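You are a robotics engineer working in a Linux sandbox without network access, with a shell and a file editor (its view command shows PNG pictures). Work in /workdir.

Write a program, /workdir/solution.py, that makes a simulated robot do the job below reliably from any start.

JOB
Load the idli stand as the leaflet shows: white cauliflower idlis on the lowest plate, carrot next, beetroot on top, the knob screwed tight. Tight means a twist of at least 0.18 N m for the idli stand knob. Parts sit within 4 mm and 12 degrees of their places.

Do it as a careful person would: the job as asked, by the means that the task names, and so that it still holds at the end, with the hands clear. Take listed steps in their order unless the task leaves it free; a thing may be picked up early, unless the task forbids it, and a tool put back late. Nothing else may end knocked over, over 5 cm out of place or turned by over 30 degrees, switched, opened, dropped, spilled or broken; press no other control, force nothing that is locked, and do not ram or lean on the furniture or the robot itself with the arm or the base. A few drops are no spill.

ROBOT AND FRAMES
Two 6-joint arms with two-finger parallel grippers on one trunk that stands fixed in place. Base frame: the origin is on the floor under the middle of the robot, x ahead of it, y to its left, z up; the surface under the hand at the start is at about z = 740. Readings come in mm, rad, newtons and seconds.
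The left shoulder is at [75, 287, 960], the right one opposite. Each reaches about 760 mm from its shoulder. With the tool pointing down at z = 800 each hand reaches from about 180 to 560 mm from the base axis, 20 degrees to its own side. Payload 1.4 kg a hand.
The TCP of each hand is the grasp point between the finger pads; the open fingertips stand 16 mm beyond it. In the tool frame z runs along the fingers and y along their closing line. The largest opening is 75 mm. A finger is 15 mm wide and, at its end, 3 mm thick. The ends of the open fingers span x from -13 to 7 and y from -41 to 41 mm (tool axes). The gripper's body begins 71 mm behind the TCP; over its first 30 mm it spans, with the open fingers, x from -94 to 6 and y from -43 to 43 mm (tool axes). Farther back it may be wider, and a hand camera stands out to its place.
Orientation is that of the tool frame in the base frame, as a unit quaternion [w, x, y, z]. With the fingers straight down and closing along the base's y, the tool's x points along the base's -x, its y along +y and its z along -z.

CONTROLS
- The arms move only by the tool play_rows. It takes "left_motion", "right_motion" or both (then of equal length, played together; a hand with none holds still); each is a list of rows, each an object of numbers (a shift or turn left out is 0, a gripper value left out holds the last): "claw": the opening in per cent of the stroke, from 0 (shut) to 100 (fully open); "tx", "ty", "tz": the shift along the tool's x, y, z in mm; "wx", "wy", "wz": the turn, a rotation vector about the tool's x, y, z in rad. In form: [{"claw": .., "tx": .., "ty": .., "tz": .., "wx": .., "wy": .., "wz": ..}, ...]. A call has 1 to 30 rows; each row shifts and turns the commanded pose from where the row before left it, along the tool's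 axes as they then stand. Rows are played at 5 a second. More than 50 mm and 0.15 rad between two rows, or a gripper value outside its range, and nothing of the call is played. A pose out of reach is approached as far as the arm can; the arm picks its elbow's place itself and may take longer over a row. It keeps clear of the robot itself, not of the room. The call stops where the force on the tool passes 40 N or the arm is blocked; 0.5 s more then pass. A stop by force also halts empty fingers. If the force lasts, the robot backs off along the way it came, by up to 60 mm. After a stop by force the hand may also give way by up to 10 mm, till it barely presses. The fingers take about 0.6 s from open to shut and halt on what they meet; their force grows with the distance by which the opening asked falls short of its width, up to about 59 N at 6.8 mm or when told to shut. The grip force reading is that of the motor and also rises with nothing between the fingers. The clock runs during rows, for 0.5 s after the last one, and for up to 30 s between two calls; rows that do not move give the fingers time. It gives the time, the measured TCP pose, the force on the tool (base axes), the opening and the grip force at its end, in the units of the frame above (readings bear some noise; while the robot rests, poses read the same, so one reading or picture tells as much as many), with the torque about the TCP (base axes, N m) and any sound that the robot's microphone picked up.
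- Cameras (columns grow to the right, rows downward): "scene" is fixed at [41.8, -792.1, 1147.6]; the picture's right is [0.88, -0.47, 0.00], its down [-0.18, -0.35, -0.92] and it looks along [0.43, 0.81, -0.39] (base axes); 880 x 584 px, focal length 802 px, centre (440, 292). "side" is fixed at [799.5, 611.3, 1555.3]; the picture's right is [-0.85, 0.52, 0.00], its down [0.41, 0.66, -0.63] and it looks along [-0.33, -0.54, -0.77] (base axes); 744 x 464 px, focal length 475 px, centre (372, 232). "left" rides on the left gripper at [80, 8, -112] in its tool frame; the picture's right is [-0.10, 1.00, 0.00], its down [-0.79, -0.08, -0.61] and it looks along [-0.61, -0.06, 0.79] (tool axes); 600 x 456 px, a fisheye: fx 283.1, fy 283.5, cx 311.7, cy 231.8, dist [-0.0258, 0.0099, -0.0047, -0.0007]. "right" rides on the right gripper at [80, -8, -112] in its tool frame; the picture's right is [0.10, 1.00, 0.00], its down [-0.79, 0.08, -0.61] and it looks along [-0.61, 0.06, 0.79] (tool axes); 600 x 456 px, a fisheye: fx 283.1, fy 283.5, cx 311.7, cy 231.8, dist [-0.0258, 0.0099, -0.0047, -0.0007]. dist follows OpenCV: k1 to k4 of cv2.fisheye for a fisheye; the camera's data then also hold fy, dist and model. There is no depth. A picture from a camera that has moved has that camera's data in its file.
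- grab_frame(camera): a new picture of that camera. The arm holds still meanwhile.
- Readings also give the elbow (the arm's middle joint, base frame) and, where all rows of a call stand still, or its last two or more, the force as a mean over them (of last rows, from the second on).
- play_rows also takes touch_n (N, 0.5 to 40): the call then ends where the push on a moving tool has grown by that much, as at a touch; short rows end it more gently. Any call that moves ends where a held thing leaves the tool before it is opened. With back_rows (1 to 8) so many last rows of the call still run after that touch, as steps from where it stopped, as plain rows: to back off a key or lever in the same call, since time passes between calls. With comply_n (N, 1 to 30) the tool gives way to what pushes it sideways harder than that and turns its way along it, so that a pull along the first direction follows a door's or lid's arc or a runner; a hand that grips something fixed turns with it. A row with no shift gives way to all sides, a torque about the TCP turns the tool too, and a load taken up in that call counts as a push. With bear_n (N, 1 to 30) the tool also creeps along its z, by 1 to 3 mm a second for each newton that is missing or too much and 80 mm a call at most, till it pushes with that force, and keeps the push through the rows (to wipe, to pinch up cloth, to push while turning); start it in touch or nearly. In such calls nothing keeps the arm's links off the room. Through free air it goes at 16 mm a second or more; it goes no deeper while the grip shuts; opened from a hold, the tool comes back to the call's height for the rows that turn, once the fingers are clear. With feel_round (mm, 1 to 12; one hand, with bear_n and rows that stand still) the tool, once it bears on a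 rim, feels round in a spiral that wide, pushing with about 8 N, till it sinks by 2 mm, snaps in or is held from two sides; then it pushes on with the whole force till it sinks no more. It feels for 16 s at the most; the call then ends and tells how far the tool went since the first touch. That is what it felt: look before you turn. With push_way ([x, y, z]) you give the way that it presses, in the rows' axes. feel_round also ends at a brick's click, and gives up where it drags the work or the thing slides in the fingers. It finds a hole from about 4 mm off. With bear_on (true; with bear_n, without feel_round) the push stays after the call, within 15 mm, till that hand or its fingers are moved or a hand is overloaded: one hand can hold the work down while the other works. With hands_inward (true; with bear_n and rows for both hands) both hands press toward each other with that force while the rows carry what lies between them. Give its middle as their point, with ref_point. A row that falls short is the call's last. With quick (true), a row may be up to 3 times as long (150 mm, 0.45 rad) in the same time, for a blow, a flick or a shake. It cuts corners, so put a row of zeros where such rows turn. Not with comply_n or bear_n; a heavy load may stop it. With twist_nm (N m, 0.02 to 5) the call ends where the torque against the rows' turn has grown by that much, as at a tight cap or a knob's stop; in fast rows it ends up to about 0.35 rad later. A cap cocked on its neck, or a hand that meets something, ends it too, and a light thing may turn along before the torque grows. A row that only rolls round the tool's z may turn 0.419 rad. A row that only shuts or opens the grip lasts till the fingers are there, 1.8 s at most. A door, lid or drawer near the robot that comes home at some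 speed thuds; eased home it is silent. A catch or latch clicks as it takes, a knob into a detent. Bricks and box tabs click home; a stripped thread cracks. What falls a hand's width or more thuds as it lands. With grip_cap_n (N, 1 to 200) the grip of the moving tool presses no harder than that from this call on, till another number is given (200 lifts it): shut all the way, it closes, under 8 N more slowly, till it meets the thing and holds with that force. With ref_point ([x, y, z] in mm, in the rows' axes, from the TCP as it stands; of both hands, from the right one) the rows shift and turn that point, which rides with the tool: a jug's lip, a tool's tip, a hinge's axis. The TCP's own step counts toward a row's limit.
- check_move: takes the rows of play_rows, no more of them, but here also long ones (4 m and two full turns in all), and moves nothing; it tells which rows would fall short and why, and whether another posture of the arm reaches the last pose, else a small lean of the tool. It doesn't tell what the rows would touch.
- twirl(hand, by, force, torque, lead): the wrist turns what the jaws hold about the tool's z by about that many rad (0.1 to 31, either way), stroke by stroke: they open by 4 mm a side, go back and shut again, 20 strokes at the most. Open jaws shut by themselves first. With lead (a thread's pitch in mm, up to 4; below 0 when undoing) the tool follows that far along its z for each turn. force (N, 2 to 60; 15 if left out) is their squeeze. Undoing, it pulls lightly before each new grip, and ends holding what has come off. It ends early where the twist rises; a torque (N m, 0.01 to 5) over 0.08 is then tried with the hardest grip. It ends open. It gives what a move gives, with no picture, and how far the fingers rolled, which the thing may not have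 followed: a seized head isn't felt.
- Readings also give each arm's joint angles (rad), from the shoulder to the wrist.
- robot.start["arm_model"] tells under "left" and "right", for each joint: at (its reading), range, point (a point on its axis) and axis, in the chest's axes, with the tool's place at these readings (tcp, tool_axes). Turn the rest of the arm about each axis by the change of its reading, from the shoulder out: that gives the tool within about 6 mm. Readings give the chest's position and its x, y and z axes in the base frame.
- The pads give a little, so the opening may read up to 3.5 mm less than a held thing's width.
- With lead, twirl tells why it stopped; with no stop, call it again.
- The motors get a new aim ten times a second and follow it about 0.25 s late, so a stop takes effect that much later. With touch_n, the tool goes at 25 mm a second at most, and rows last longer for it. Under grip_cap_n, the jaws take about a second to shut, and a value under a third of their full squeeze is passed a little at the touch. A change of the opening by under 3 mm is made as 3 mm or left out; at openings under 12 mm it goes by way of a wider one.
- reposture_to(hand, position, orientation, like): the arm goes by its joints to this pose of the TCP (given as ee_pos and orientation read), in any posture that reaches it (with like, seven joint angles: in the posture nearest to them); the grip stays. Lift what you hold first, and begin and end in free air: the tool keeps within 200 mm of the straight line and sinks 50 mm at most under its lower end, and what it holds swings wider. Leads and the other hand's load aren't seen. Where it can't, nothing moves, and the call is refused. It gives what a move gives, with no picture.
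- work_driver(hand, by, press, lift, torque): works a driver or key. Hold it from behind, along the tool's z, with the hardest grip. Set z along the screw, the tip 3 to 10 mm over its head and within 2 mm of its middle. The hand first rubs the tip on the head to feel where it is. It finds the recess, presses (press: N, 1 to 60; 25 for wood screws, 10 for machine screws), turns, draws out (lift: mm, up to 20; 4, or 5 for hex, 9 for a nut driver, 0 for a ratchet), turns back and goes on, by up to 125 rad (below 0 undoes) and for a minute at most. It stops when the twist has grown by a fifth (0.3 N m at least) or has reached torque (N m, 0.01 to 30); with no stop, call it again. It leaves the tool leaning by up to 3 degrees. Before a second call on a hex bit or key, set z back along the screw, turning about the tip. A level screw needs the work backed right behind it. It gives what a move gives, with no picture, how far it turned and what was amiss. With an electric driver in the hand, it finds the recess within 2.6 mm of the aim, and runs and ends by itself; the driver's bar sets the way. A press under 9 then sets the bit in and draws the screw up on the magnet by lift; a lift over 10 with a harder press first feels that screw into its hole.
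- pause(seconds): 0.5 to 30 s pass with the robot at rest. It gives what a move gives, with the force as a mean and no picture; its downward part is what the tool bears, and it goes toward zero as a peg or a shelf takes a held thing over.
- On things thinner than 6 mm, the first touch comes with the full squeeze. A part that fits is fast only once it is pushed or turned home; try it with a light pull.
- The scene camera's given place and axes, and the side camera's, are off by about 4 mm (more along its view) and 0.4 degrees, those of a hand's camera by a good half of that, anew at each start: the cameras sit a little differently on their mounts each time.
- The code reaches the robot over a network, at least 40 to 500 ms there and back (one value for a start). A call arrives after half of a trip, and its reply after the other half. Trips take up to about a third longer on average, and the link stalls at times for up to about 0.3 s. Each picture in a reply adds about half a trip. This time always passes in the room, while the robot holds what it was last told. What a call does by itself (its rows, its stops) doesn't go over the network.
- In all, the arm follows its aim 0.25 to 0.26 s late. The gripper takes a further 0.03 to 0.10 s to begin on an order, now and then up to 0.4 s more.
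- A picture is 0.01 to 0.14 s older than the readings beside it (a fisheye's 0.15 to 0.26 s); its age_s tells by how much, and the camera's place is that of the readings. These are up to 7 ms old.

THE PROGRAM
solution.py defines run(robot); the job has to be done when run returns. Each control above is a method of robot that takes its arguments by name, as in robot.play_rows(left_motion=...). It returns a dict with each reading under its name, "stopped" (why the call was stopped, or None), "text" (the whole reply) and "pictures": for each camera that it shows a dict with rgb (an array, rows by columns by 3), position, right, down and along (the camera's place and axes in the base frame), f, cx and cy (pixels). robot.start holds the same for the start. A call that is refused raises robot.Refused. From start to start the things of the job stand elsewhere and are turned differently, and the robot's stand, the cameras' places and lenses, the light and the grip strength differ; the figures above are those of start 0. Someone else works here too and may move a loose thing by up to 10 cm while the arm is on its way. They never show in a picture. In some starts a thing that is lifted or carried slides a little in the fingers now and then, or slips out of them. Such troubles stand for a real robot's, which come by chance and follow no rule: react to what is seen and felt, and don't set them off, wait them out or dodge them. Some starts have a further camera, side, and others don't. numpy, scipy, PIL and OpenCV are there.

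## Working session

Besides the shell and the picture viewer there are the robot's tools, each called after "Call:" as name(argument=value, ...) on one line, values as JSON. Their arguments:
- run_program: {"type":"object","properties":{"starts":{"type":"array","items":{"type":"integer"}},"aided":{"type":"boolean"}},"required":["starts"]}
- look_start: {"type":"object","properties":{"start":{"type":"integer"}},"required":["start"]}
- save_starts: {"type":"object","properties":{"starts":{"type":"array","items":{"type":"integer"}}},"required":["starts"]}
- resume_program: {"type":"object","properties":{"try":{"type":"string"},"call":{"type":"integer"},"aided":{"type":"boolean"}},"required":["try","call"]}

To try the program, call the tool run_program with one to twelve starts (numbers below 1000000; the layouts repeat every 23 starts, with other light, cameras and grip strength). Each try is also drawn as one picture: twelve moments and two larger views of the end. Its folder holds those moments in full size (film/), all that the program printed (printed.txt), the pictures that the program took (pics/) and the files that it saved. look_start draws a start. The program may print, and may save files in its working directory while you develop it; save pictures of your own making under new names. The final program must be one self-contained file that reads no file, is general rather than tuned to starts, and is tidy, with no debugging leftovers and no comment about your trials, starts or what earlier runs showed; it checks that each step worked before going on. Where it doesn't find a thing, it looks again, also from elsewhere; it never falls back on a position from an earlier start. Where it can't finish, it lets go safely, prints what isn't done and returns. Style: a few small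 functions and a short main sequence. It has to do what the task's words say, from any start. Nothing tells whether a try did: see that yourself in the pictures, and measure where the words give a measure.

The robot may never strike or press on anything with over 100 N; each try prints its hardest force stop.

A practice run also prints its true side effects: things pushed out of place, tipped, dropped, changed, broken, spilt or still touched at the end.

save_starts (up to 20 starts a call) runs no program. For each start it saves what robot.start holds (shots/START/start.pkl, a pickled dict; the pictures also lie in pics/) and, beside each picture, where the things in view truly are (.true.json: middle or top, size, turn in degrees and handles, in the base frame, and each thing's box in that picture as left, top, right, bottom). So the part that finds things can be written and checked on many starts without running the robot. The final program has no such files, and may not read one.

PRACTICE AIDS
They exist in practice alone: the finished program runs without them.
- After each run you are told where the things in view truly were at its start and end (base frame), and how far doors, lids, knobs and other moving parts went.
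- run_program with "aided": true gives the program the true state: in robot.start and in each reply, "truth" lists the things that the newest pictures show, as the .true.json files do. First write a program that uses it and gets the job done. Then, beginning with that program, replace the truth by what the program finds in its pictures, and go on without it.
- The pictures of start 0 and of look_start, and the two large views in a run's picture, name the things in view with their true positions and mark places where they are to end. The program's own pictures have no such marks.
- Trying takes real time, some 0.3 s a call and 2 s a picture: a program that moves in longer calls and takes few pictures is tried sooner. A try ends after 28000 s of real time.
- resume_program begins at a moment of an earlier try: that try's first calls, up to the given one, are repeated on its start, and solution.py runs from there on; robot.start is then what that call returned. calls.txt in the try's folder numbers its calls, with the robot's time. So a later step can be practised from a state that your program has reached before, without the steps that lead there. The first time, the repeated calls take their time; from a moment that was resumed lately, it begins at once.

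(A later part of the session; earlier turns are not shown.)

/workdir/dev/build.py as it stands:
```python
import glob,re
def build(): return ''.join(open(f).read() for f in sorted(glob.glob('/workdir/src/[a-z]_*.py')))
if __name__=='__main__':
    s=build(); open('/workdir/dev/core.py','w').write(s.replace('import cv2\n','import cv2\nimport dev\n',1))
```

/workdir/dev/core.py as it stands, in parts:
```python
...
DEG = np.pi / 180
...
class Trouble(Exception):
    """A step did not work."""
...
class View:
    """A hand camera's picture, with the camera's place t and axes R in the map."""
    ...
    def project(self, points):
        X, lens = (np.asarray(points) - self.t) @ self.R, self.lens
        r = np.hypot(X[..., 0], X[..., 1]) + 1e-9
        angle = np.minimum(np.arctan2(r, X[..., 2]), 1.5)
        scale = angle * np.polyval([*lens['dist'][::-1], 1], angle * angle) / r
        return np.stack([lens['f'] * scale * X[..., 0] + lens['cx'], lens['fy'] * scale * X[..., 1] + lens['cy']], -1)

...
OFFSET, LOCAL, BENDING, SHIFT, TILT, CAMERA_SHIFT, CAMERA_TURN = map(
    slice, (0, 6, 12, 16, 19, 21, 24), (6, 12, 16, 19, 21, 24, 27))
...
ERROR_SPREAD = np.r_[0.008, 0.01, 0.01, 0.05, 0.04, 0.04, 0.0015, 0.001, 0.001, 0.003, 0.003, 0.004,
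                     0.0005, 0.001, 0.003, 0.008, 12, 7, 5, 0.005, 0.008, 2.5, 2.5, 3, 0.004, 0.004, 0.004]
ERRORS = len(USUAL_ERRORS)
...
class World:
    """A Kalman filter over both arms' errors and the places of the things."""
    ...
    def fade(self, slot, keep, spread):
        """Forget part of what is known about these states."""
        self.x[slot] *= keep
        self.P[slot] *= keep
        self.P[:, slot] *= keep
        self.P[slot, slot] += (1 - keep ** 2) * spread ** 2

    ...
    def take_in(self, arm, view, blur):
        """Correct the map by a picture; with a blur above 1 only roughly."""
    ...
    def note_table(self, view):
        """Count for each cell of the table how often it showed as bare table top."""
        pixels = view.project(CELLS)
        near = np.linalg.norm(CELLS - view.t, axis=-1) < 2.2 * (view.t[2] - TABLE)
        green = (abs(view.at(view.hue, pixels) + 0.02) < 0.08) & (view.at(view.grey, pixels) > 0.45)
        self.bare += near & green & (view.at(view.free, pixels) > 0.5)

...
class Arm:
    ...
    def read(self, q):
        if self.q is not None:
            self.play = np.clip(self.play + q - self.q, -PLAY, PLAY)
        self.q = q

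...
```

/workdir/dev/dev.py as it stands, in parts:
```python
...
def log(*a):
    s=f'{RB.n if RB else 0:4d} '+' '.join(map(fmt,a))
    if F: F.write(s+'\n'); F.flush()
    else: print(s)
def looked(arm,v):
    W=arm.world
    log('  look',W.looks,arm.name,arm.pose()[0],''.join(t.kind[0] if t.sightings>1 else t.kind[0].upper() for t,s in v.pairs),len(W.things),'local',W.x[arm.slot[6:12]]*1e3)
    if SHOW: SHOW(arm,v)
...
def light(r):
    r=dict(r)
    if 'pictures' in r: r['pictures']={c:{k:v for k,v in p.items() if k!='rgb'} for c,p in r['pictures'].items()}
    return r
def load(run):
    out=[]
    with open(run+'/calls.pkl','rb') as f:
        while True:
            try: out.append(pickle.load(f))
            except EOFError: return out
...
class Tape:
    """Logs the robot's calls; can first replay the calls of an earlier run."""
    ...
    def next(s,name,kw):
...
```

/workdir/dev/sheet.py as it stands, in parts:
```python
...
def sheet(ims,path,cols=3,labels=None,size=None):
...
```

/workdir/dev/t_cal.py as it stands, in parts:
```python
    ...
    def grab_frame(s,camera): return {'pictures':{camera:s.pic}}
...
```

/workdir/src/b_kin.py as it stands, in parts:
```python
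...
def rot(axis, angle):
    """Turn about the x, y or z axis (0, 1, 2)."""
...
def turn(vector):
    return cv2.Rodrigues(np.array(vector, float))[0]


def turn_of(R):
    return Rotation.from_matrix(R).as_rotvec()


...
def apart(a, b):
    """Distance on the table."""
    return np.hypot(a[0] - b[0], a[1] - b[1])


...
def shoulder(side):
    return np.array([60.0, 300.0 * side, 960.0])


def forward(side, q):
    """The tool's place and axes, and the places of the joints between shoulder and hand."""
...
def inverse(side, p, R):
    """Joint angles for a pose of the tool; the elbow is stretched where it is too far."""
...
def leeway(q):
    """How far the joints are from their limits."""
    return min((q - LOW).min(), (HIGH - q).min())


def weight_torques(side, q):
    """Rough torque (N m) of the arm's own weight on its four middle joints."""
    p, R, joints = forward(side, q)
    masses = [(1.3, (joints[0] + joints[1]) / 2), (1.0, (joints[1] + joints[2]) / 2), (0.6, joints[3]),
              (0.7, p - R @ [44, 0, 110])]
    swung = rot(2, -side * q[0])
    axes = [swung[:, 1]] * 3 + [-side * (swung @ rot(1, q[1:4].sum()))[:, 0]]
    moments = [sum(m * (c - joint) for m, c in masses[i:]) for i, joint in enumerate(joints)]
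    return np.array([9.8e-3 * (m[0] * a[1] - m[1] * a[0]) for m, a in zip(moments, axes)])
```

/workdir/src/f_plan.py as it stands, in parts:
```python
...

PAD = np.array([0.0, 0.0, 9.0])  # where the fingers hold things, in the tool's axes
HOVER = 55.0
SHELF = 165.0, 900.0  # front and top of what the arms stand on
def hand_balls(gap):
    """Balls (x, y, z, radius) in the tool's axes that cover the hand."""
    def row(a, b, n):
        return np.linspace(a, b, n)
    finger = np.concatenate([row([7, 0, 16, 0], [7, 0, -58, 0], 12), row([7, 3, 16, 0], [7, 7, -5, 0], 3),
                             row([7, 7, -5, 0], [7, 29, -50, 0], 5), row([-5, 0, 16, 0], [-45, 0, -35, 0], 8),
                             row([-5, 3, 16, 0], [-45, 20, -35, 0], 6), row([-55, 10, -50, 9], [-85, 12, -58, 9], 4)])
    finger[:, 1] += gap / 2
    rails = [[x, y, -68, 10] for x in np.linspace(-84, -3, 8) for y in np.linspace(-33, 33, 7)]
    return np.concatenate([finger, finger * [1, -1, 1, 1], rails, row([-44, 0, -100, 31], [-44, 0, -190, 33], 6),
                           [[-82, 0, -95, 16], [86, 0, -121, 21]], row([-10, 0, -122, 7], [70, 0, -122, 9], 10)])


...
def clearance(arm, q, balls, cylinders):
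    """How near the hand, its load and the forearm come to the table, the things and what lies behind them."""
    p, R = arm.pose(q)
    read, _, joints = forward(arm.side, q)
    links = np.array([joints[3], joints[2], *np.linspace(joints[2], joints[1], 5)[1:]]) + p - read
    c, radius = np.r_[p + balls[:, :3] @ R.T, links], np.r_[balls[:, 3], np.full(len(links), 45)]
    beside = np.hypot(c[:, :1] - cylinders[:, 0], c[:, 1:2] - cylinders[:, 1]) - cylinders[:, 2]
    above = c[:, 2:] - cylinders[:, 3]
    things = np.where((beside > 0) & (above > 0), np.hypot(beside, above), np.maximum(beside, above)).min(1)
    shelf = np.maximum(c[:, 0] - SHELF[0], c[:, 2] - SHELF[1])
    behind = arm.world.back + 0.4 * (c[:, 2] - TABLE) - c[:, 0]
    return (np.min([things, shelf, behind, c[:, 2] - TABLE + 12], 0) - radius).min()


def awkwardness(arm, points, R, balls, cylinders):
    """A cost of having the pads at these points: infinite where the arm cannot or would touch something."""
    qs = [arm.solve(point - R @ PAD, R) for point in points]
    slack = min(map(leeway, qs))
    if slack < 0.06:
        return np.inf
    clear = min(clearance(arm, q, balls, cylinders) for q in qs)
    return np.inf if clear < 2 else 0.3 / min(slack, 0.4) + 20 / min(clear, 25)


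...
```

View /workdir/tmp/a.png

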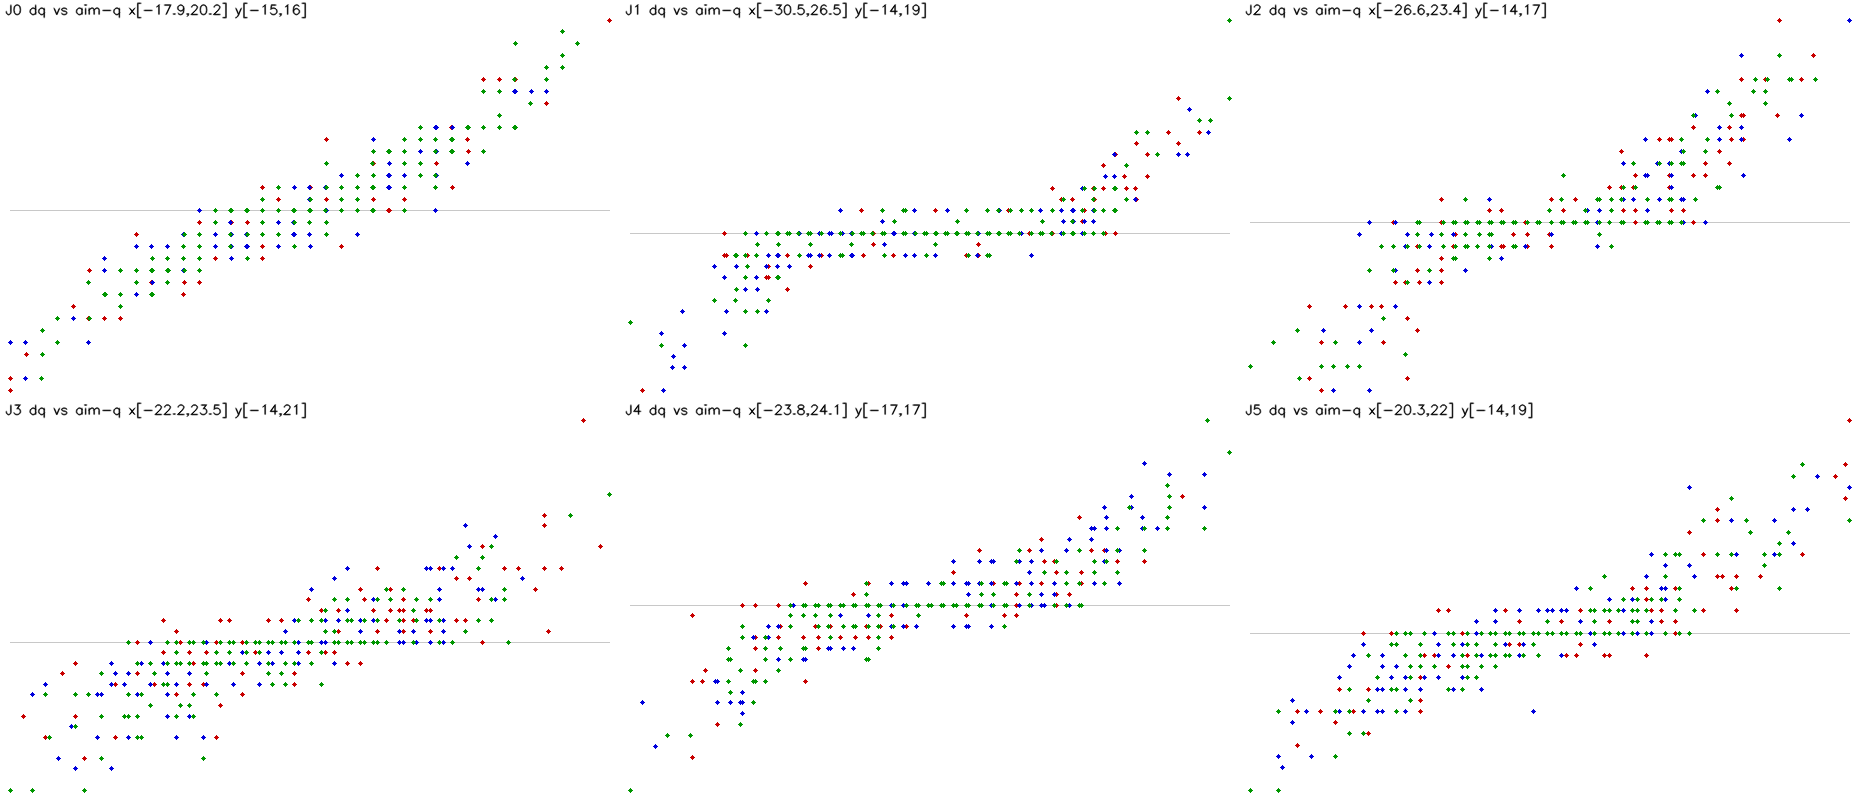

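```bash
cd /workdir; cat > src/e_arm.py <<'E'
# ---------------------------------------------------------------- moving an arm

FRICTION = np.array([0.003, 0.012, 0.008, 0.008, 0.008, 0.0065])  # how far each joint trails its aim
PLAY = np.array([0.0033, 0, 0, 0, 0.001, 0.002])  # of the gears that no weight holds to one side
STIFFNESS = 1000 * np.array([80, 80, 80, 10, 10, 10])  # N mm per rad
PAD = np.array([0.0, 0.0, 9.0])  # where the fingers hold things, in the tool's axes


class Arm:
    """One arm. Poses are those of its pads in the map; q is what the motors read, aim what they are told."""

    def __init__(self, robot, name, world):
        self.robot, self.name, self.world = robot, name, world
        self.side = 1 if name == 'left' else -1
        self.slot = np.arange(ERRORS) + (ERRORS if name == 'right' else 0)
        self.q = self.aim = self.q_looked = np.delete(robot.start[name + '_joint angles'], 2)
        self.play, self.friction, self.weight, self.held = np.zeros(6), FRICTION, 0.0, None
        self.note(robot.start)
        p, R, _ = forward(self.side, self.q)
        camera = robot.start['pictures'][name]
        axes = Rotation.from_matrix(np.transpose([camera[k] for k in ('right', 'down', 'along')])).as_matrix()
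        self.mount = R.T @ (camera['position'] - p) - PAD, R.T @ axes

    def note(self, reply):
        """Take over the readings of a reply."""
        q = np.delete(reply[self.name + '_joint angles'], 2)
        self.q, self.play = q, np.clip(self.play + q - self.q, -PLAY, PLAY)
        self.gap, self.stopped, self.reply = reply[self.name + '_finger_gap'], reply['stopped'], reply

    def pose(self, q=None, errors=None):
        """Where the pads truly are, and the tool's axes, when the motors read q."""
        e = self.world.x[self.slot] if errors is None else errors
        q = self.q if q is None else q
        true = q + e[OFFSET] + e[LOCAL] - np.clip(self.play + q - self.q, -PLAY, PLAY)
        true[1:5] += e[BENDING] * weight_torques(self.side, q, self.weight)
        p, R, _ = forward(self.side, true)
        tilt, base = turn([*e[TILT], 0]), shoulder(self.side)
        return base + e[SHIFT] + tilt @ (p + R @ PAD - base), tilt @ R

    def solve(self, p, R):
        """What the motors have to read for this pose."""
        e, base = self.world.x[self.slot], shoulder(self.side)
        tilt = turn([*e[TILT], 0])
        q = inverse(self.side, base + (p - R @ PAD - base - e[SHIFT]) @ tilt, tilt.T @ R) - e[OFFSET] - e[LOCAL]
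        q[1:5] -= e[BENDING] * weight_torques(self.side, q, self.weight)
        return q + np.clip(self.play + 5 * (q - self.q + self.play), -PLAY, PLAY)

    def levers(self, q):
        """How the tool moves with each joint: a row a joint."""
        return np.array([forward(self.side, q + d)[0] - forward(self.side, q - d)[0] for d in np.eye(6) / 200]) * 100

    def sag(self, q):
        """How far the aim has to lead for the soft joints to bear the load."""
        return self.weight * self.levers(q)[:, 2] / STIFFNESS

    def camera_on_hand(self, e):
        return self.mount[0] + e[CAMERA_SHIFT], turn(e[CAMERA_TURN]) @ self.mount[1]

    def camera(self):
        """The camera's place and axes, and how both sway with each of the arm's errors."""
        def place(e):
            (p, R), (t, S) = self.pose(errors=e), self.camera_on_hand(e)
            return p + R @ t, R @ S
        errors = self.world.x[self.slot]
        t, R = place(errors)
        sway = [np.r_[u - t, turn_of(S @ R.T)] for u, S in map(place, errors + np.diag(ERROR_SPREAD / 100))]
        return t, R, np.array(sway).T * 100 / ERROR_SPREAD

    def look(self):
        """Take a picture and correct the map by it."""
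        world, picture = self.world, self.robot.grab_frame(camera=self.name)['pictures'][self.name]
        world.fade(self.slot[LOCAL], 0.9 * np.exp(-np.linalg.norm(self.q - self.q_looked)), ERROR_SPREAD[LOCAL])
        self.q_looked, world.looks = self.q, world.looks + 1
        t, R = self.camera_on_hand(world.x[self.slot])
        view = View(picture, (t + PAD, R), self.gap)
        doubt = np.sqrt(np.diag(world.P)[self.slot[OFFSET]]).max()
        for blur in (10, 4, 1) if doubt > 0.015 else (1,):
            view.pairs = world.take_in(self, view, blur)
        world.note_table(view)
        dev.looked(self, view)  #dev
        return view

    def jump(self, q):
        """Go to these readings by the joints, which also makes the aim known again."""
        p, R, _ = forward(self.side, q)
        orientation = np.roll(Rotation.from_matrix(R).as_quat(), 1).tolist()
        self.note(self.robot.reposture_to(hand=self.name, position=p.tolist(), orientation=orientation))
        self.aim = q

    def play_rows(self, aims, claw=None, **options):
        """Send the motors through these aims, a row for each."""
        for start in range(0, len(aims), 30):
            rows, (p, R, _) = [], forward(self.side, self.aim)
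            for aim in aims[start:start + 30]:
                if leeway(aim) < 0:
                    raise Trouble('a pose is out of reach')
                next_p, next_R, _ = forward(self.side, aim)
                step = np.r_[R.T @ (next_p - p), turn_of(R.T @ next_R)]
                rows.append(dict(zip(('tx', 'ty', 'tz', 'wx', 'wy', 'wz'), step.tolist())))
                p, R = next_p, next_R
            if claw is not None:
                rows[0]['claw'] = claw
            self.note(self.robot.play_rows(**{self.name + '_motion': rows}, **options))
            self.aim = self.q if self.stopped else aim
            if self.stopped:
                return

    def follow(self, path, step=40.0, **options):
        """Go through these readings in rows no longer than step, leading each joint by its friction."""
        aims, q, aim = [], self.q, self.aim
        lead = np.clip(self.aim - self.q - self.sag(self.q), -2.5 * self.friction, 2.5 * self.friction)
        for goal in path:
            way, far = np.sign(goal - q), abs(goal - q)
            needed = way * np.where(far > 0.015, self.friction, np.maximum(self.friction, way * lead))
            lead = np.where(far > 0.001, needed, np.clip(lead, -0.7 * self.friction, 0.7 * self.friction))
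            change = goal + lead + self.sag(goal) - aim
            poses = [forward(self.side, aim + k * change) for k in np.linspace(0, 1, 5)]
            size = max(max(np.linalg.norm(b[0] - a[0]) / step, np.linalg.norm(turn_of(a[1].T @ b[1])) / 0.135)
                       for a, b in zip(poses, poses[1:]))
            aims += [aim + k * change for k in np.linspace(0, 1, int(4 * size) + 2)[1:]]
            q, aim = goal, aim + change
        self.play_rows(aims + aims[-1:], **options)
        trailing = np.clip(way * (aim - self.q - self.sag(self.q)), 0.4 * FRICTION, 2 * FRICTION)
        self.friction = self.friction + 0.2 * (far > 0.04) * (trailing - self.friction)

    def line(self, p, R, step=30.0, **options):
        """Move straight to p."""
        start = self.pose()[0]
        count = int(np.linalg.norm(p - start) / step) + 1
        self.follow([self.solve(start + (p - start) * k / count, R) for k in range(1, count + 1)], step + 8, **options)

    def settle(self, p, R, within=1.2, height=1.8):
        """Nudge the tool until it is at the pose; the last bit with the wrist, which moves most finely."""
        for _ in range(6):
            at, axes = self.pose()
            dev.log('   settle', at - p, turn_of(axes @ R.T) / DEG)  #dev
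            if abs(at[2] - p[2]) > height or apart(at, p) > 3 + within or np.linalg.norm(turn_of(axes.T @ R)) > 0.02:
                self.follow([self.solve(p, R)])
            elif apart(at, p) > within:
                nudge = np.linalg.solve(self.levers(self.q)[3:5, :2].T, (p - at)[:2])
                self.follow([self.q + np.r_[0, 0, 0, nudge, 0]])
            else:
                return

    def grip(self, opening, force=200):
        """Open or shut the fingers to this width."""
        self.play_rows([self.aim], claw=float(np.clip(opening / 0.75, 0, 100)), grip_cap_n=force)


E
python3 - <<'E'
s=open('/workdir/src/b_kin.py').read()
s=s.replace('''def weight_torques(side, q):
    """Rough torque (N m) of the arm's own weight on its four middle joints."""''','''def weight_torques(side, q, load):
    """Rough torque (N m) of the arm's own weight and a load (N) on its four middle joints."""''').replace("(0.7, p - R @ [44, 0, 110])]","(0.7, p - R @ [44, 0, 110]), (load / 9.8, p)]")
open('/workdir/src/b_kin.py','w').write(s)
s=open('/workdir/src/f_plan.py').read()
s=s.replace("PAD = np.array([0.0, 0.0, 9.0])  # where the fingers hold things, in the tool's axes\n","")
s=s.replace('''    """Balls (x, y, z, radius) in the tool's axes that cover the hand."""''','''    """Balls (x, y, z, radius) that cover the hand, in the tool's axes from the pads."""''')
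s=s.replace("""    return np.concatenate([finger, finger * [1, -1, 1, 1], rails, row([-44, 0, -100, 31], [-44, 0, -190, 33], 6),
                           [[-82, 0, -95, 16], [86, 0, -121, 21]], row([-10, 0, -122, 7], [70, 0, -122, 9], 10)])
""","""    motor = [*row([-44, 0, -100, 31], [-44, 0, -190, 33], 6), [-82, 0, -95, 16]]
    camera = [*row([-10, 0, -122, 7], [70, 0, -122, 9], 10), [86, 0, -121, 21]]
    return np.concatenate([finger, finger * [1, -1, 1, 1], rails, motor, camera]) - [*PAD, 0]
""")
s=s.replace("+ p - read\n","+ p - R @ PAD - read\n").replace("arm.solve(point - R @ PAD, R)","arm.solve(point, R)")
open('/workdir/src/f_plan.py','w').write(s)
E
python3 dev/build.py; cat > dev/replay.py <<'E'
import os; os.environ['OMP_NUM_THREADS']=os.environ['OPENBLAS_NUM_THREADS']='1'
import sys; sys.path.insert(0,'/workdir/dev')
import dev; from core import *; from sheet import sheet
def looks(run,upto=10**9):
    """Feed a run's readings and pictures to a fresh map, ignoring what the program did."""
    rb=dev.Tape(None,run,write=False); W=World(); A={n:Arm(rb,n,W) for n in('left','right')}
    while rb.n<min(len(rb.old),upto):
        e=rb.old[rb.n]
        if e['name']=='grab_frame' and e['kw']['camera'] in A: a=A[e['kw']['camera']]; yield rb.n,a,a.look(),W,rb
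        else:
            r=rb.next(e['name'],{})
            if 'left_ee_pos' in r:
                for a in A.values(): a.note(r)
def ortho(v,c,half,step,R=np.eye(3)):
    a=np.arange(-half,half+1e-6,step); G=np.stack([*np.meshgrid(a,-a),np.zeros((len(a),)*2)],-1)@R.T+c
    return v.at(v.lens['rgb'],v.project(G))
E
cat > tmp/t.py <<'E'
import sys; sys.path.insert(0,'/workdir/dev')
from replay import *
dev.log=lambda *a:None
ims=[];lab=[]
for n,a,v,W,rb in looks('runs/007_start0',22):
    T=[t for t in rb.start['truth']['things'] if 'plate' in t['name']]
    for t,s in v.pairs:
        if t.kind=='plate' and n>5 and apart(s.c,v.t)<170:
            yaw=min(T,key=lambda u:apart(u['centre'],t.c))['yaw']; ims.append(ortho(v,s.c,90,.4,rot(2,yaw*DEG))); lab.append((n,int(v.t[2])))
print(len(ims)); m=np.mean([np.rot90(i,k) for i in ims for k in range(4)],0)
sheet(ims[:7]+[m],'tmp/a.png',4,lab[:7]+['mean'])
g=m.mean(2); d=cv2.GaussianBlur(g,(0,0),9)-cv2.GaussianBlur(g,(0,0),3)
for y,x in zip(*np.nonzero((d==ndimage.maximum_filter(d,11))&(d>12))):
    X,Y=x*.4-90,90-y*.4
    if X>abs(Y)-5: print(round(X,1),round(Y,1),round(np.hypot(X,Y),1),round(np.degrees(np.arctan2(Y,X)),1),d[y,x])
E
python3 tmp/t.py
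```

```text
Traceback (most recent call last):
  File "/workdir/tmp/t.py", line 6, in <module>
    T=[t for t in rb.start['truth']['things'] if 'plate' in t['name']]
                  ~~~~~~~~~~~~~~~~~^^^^^^^^^^
TypeError: list indices must be integers or slices, not str
```

View /workdir/tmp/a.png

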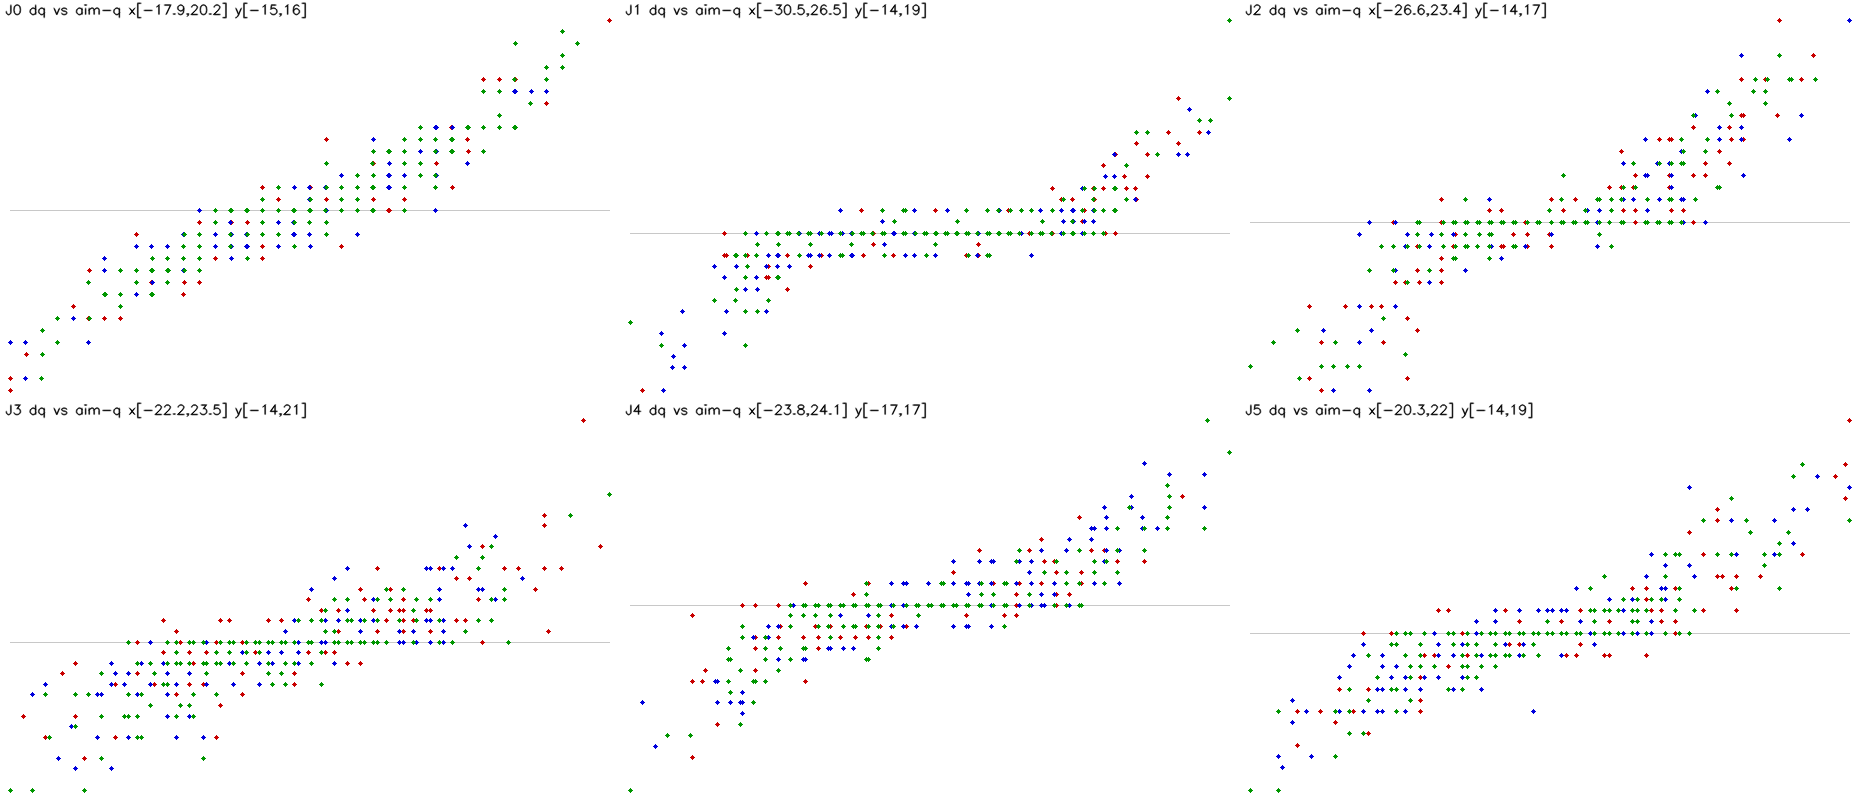

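```bash
cd /workdir; sed -i "s/rb.start\['truth'\]\['things'\]/rb.start['truth']/" tmp/t.py; python3 tmp/t.py
```

```text
[ WARN:0@3.435] global loadsave.cpp:275 findDecoder imread_('/workdir/runs/007_start0/pics/006_left.png'): can't open/read file: check file path/integrity
Traceback (most recent call last):
  File "/workdir/tmp/t.py", line 5, in <module>
    for n,a,v,W,rb in looks('runs/007_start0',22):
                      ~~~~~^^^^^^^^^^^^^^^^^^^^^^
  File "/workdir/dev/replay.py", line 9, in looks
    if e['name']=='grab_frame' and e['kw']['camera'] in A: a=A[e['kw']['camera']]; yield rb.n,a,a.look(),W,rb
                                                                                                ~~~~~~^^
  File "/workdir/dev/core.py", line 502, in look
    world, picture = self.world, self.robot.grab_frame(camera=self.name)['pictures'][self.name]
                                 ~~~~~~~~~~~~~~~~~~~~~^^^^^^^^^^^^^^^^^^
  File "/workdir/dev/dev.py", line 59, in <lambda>
    return lambda **kw:s.next(name,kw)
                       ~~~~~~^^^^^^^^^
  File "/workdir/dev/dev.py", line 46, in next
    if 'pictures' in r: r['pictures']={c:dict(p,rgb=cv2.imread(f'{e["dir"]}/pics/{e["k"]:03d}_{c}.png')[...,::-1].copy()) for c,p in r['pictures'].items()}
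                                                    ~~~~~~~~~~~~~~~~~~~~~~~~~~~~~~~~~~~~~~~~~~~~~~~~~~~^^^^^^^^^^
TypeError: 'NoneType' object is not subscriptable
```

View /workdir/tmp/a.png

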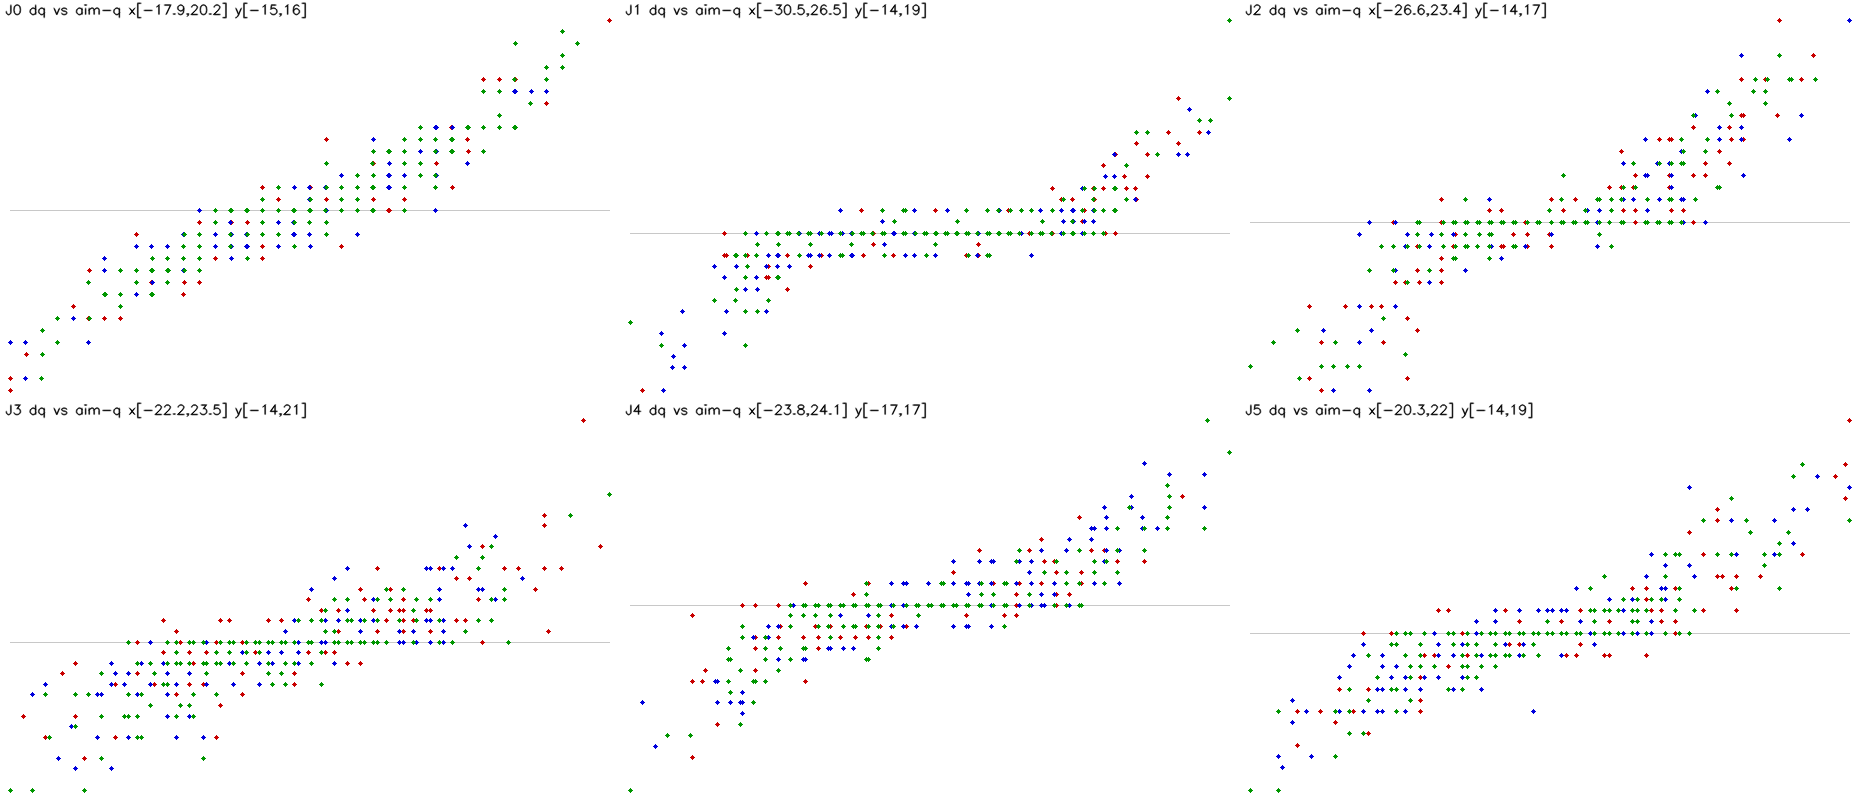

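```bash
cd /workdir; rm tmp/a.png; ls runs/007_start0/pics | grep png | tr '\n' ' '; head -12 runs/007_start0/calls.txt; df -h /workdir | tail -1; du -sh runs/007_start0
```

```text
000_left.png 000_right.png 000_scene.png 000_side.png 001_left.png 003_right.png 007_left.png 010_left.png 012_left.png 015_left.png 017_left.png 019_left.png 022_left.png 025_left.png 029_right.png 031_right.png 034_right.png 036_right.png 039_right.png 041_right.png 044_right.png 047_right.png 051_left.png 053_left.png 055_left.png 058_left.png 063_left.png 065_left.png 072_left.png 074_left.png 079_left.png 081_left.png 085_left.png 087_left.png 092_left.png 094_left.png 100_left.png 106_left.png 110_left.png 112_left.png 115_left.png 124_left.png 128_left.png 131_left.png 136_left.png 138_left.png 147_left.png 1 0.1 s grab_frame
2 4.3 s play_rows
3 4.4 s grab_frame
4 8.8 s play_rows
5 10.4 s play_rows
6 10.4 s grab_frame
7 14.8 s play_rows
8 14.9 s grab_frame
9 16.9 s play_rows
10 16.9 s grab_frame
11 20.4 s play_rows
12 20.4 s grab_frame
/dev/vda        252G  2.1G   80G   3% /
23M	runs/007_start0
```

```bash
cd /workdir; python3 - <<'E'
s=open('dev/dev.py').read()
s=s.replace("{k:v for k,v in p.items() if k!='rgb'}","dict(p,rgb=cv2.imencode('.png',p['rgb'])[1])")
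s=s.replace("""cv2.imread(f'{e["dir"]}/pics/{e["k"]:03d}_{c}.png')[...,::-1].copy()""","cv2.imdecode(p['rgb'],1)")
open('dev/dev.py','w').write(s)
import sys,glob,pickle,cv2; sys.path.insert(0,'dev'); import dev
for run in('runs/007_start0','runs/007_start20'):
    C=dev.load(run); P=[f for f in sorted(glob.glob(run+'/pics/*.png')) if '/000_' not in f]
    with open(run+'/calls.pkl','wb') as f:
        for e in C:
            for c,p in e['r'].get('pictures',{}).items():
                p['rgb']=cv2.imencode('.png',cv2.imread(run+f'/pics/000_{c}.png' if e['name']=='start' else P.pop(0))[...,::-1])[1]
            pickle.dump(e,f)
    print(len(P))
E
python3 tmp/t.py
```

```text
0
0
9
71.2 44.0 83.7 31.7 12.875214199725676
75.2 36.8 83.7 26.1 12.511217966921762
54.0 32.4 63.0 31.0 14.661091234219555
78.4 29.2 83.7 20.4 12.81658395540073
81.2 20.4 83.7 14.1 12.350390686924442
72.0 14.4 73.4 11.3 14.076197437587695
33.2 12.8 35.6 21.1 17.828408817568388
65.6 7.2 66.0 6.3 17.06940771983679
7.6 3.6 8.4 25.3 12.908860246573084
56.0 0.4 56.0 0.4 17.38436734872434
73.6 0.4 73.6 0.3 13.088935884287991
65.6 -6.4 65.9 -5.6 16.1617698755974
3.6 -7.6 8.4 -64.7 12.908860246573028
34.8 -12.8 37.1 -20.2 17.816406846967197
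72.4 -13.6 73.7 -10.6 12.93079395445531
80.4 -23.6 83.8 -16.4 12.565471024911176
54.0 -38.8 66.5 -35.7 13.033265835506072
73.2 -40.4 83.6 -28.9 12.032873372927028
```

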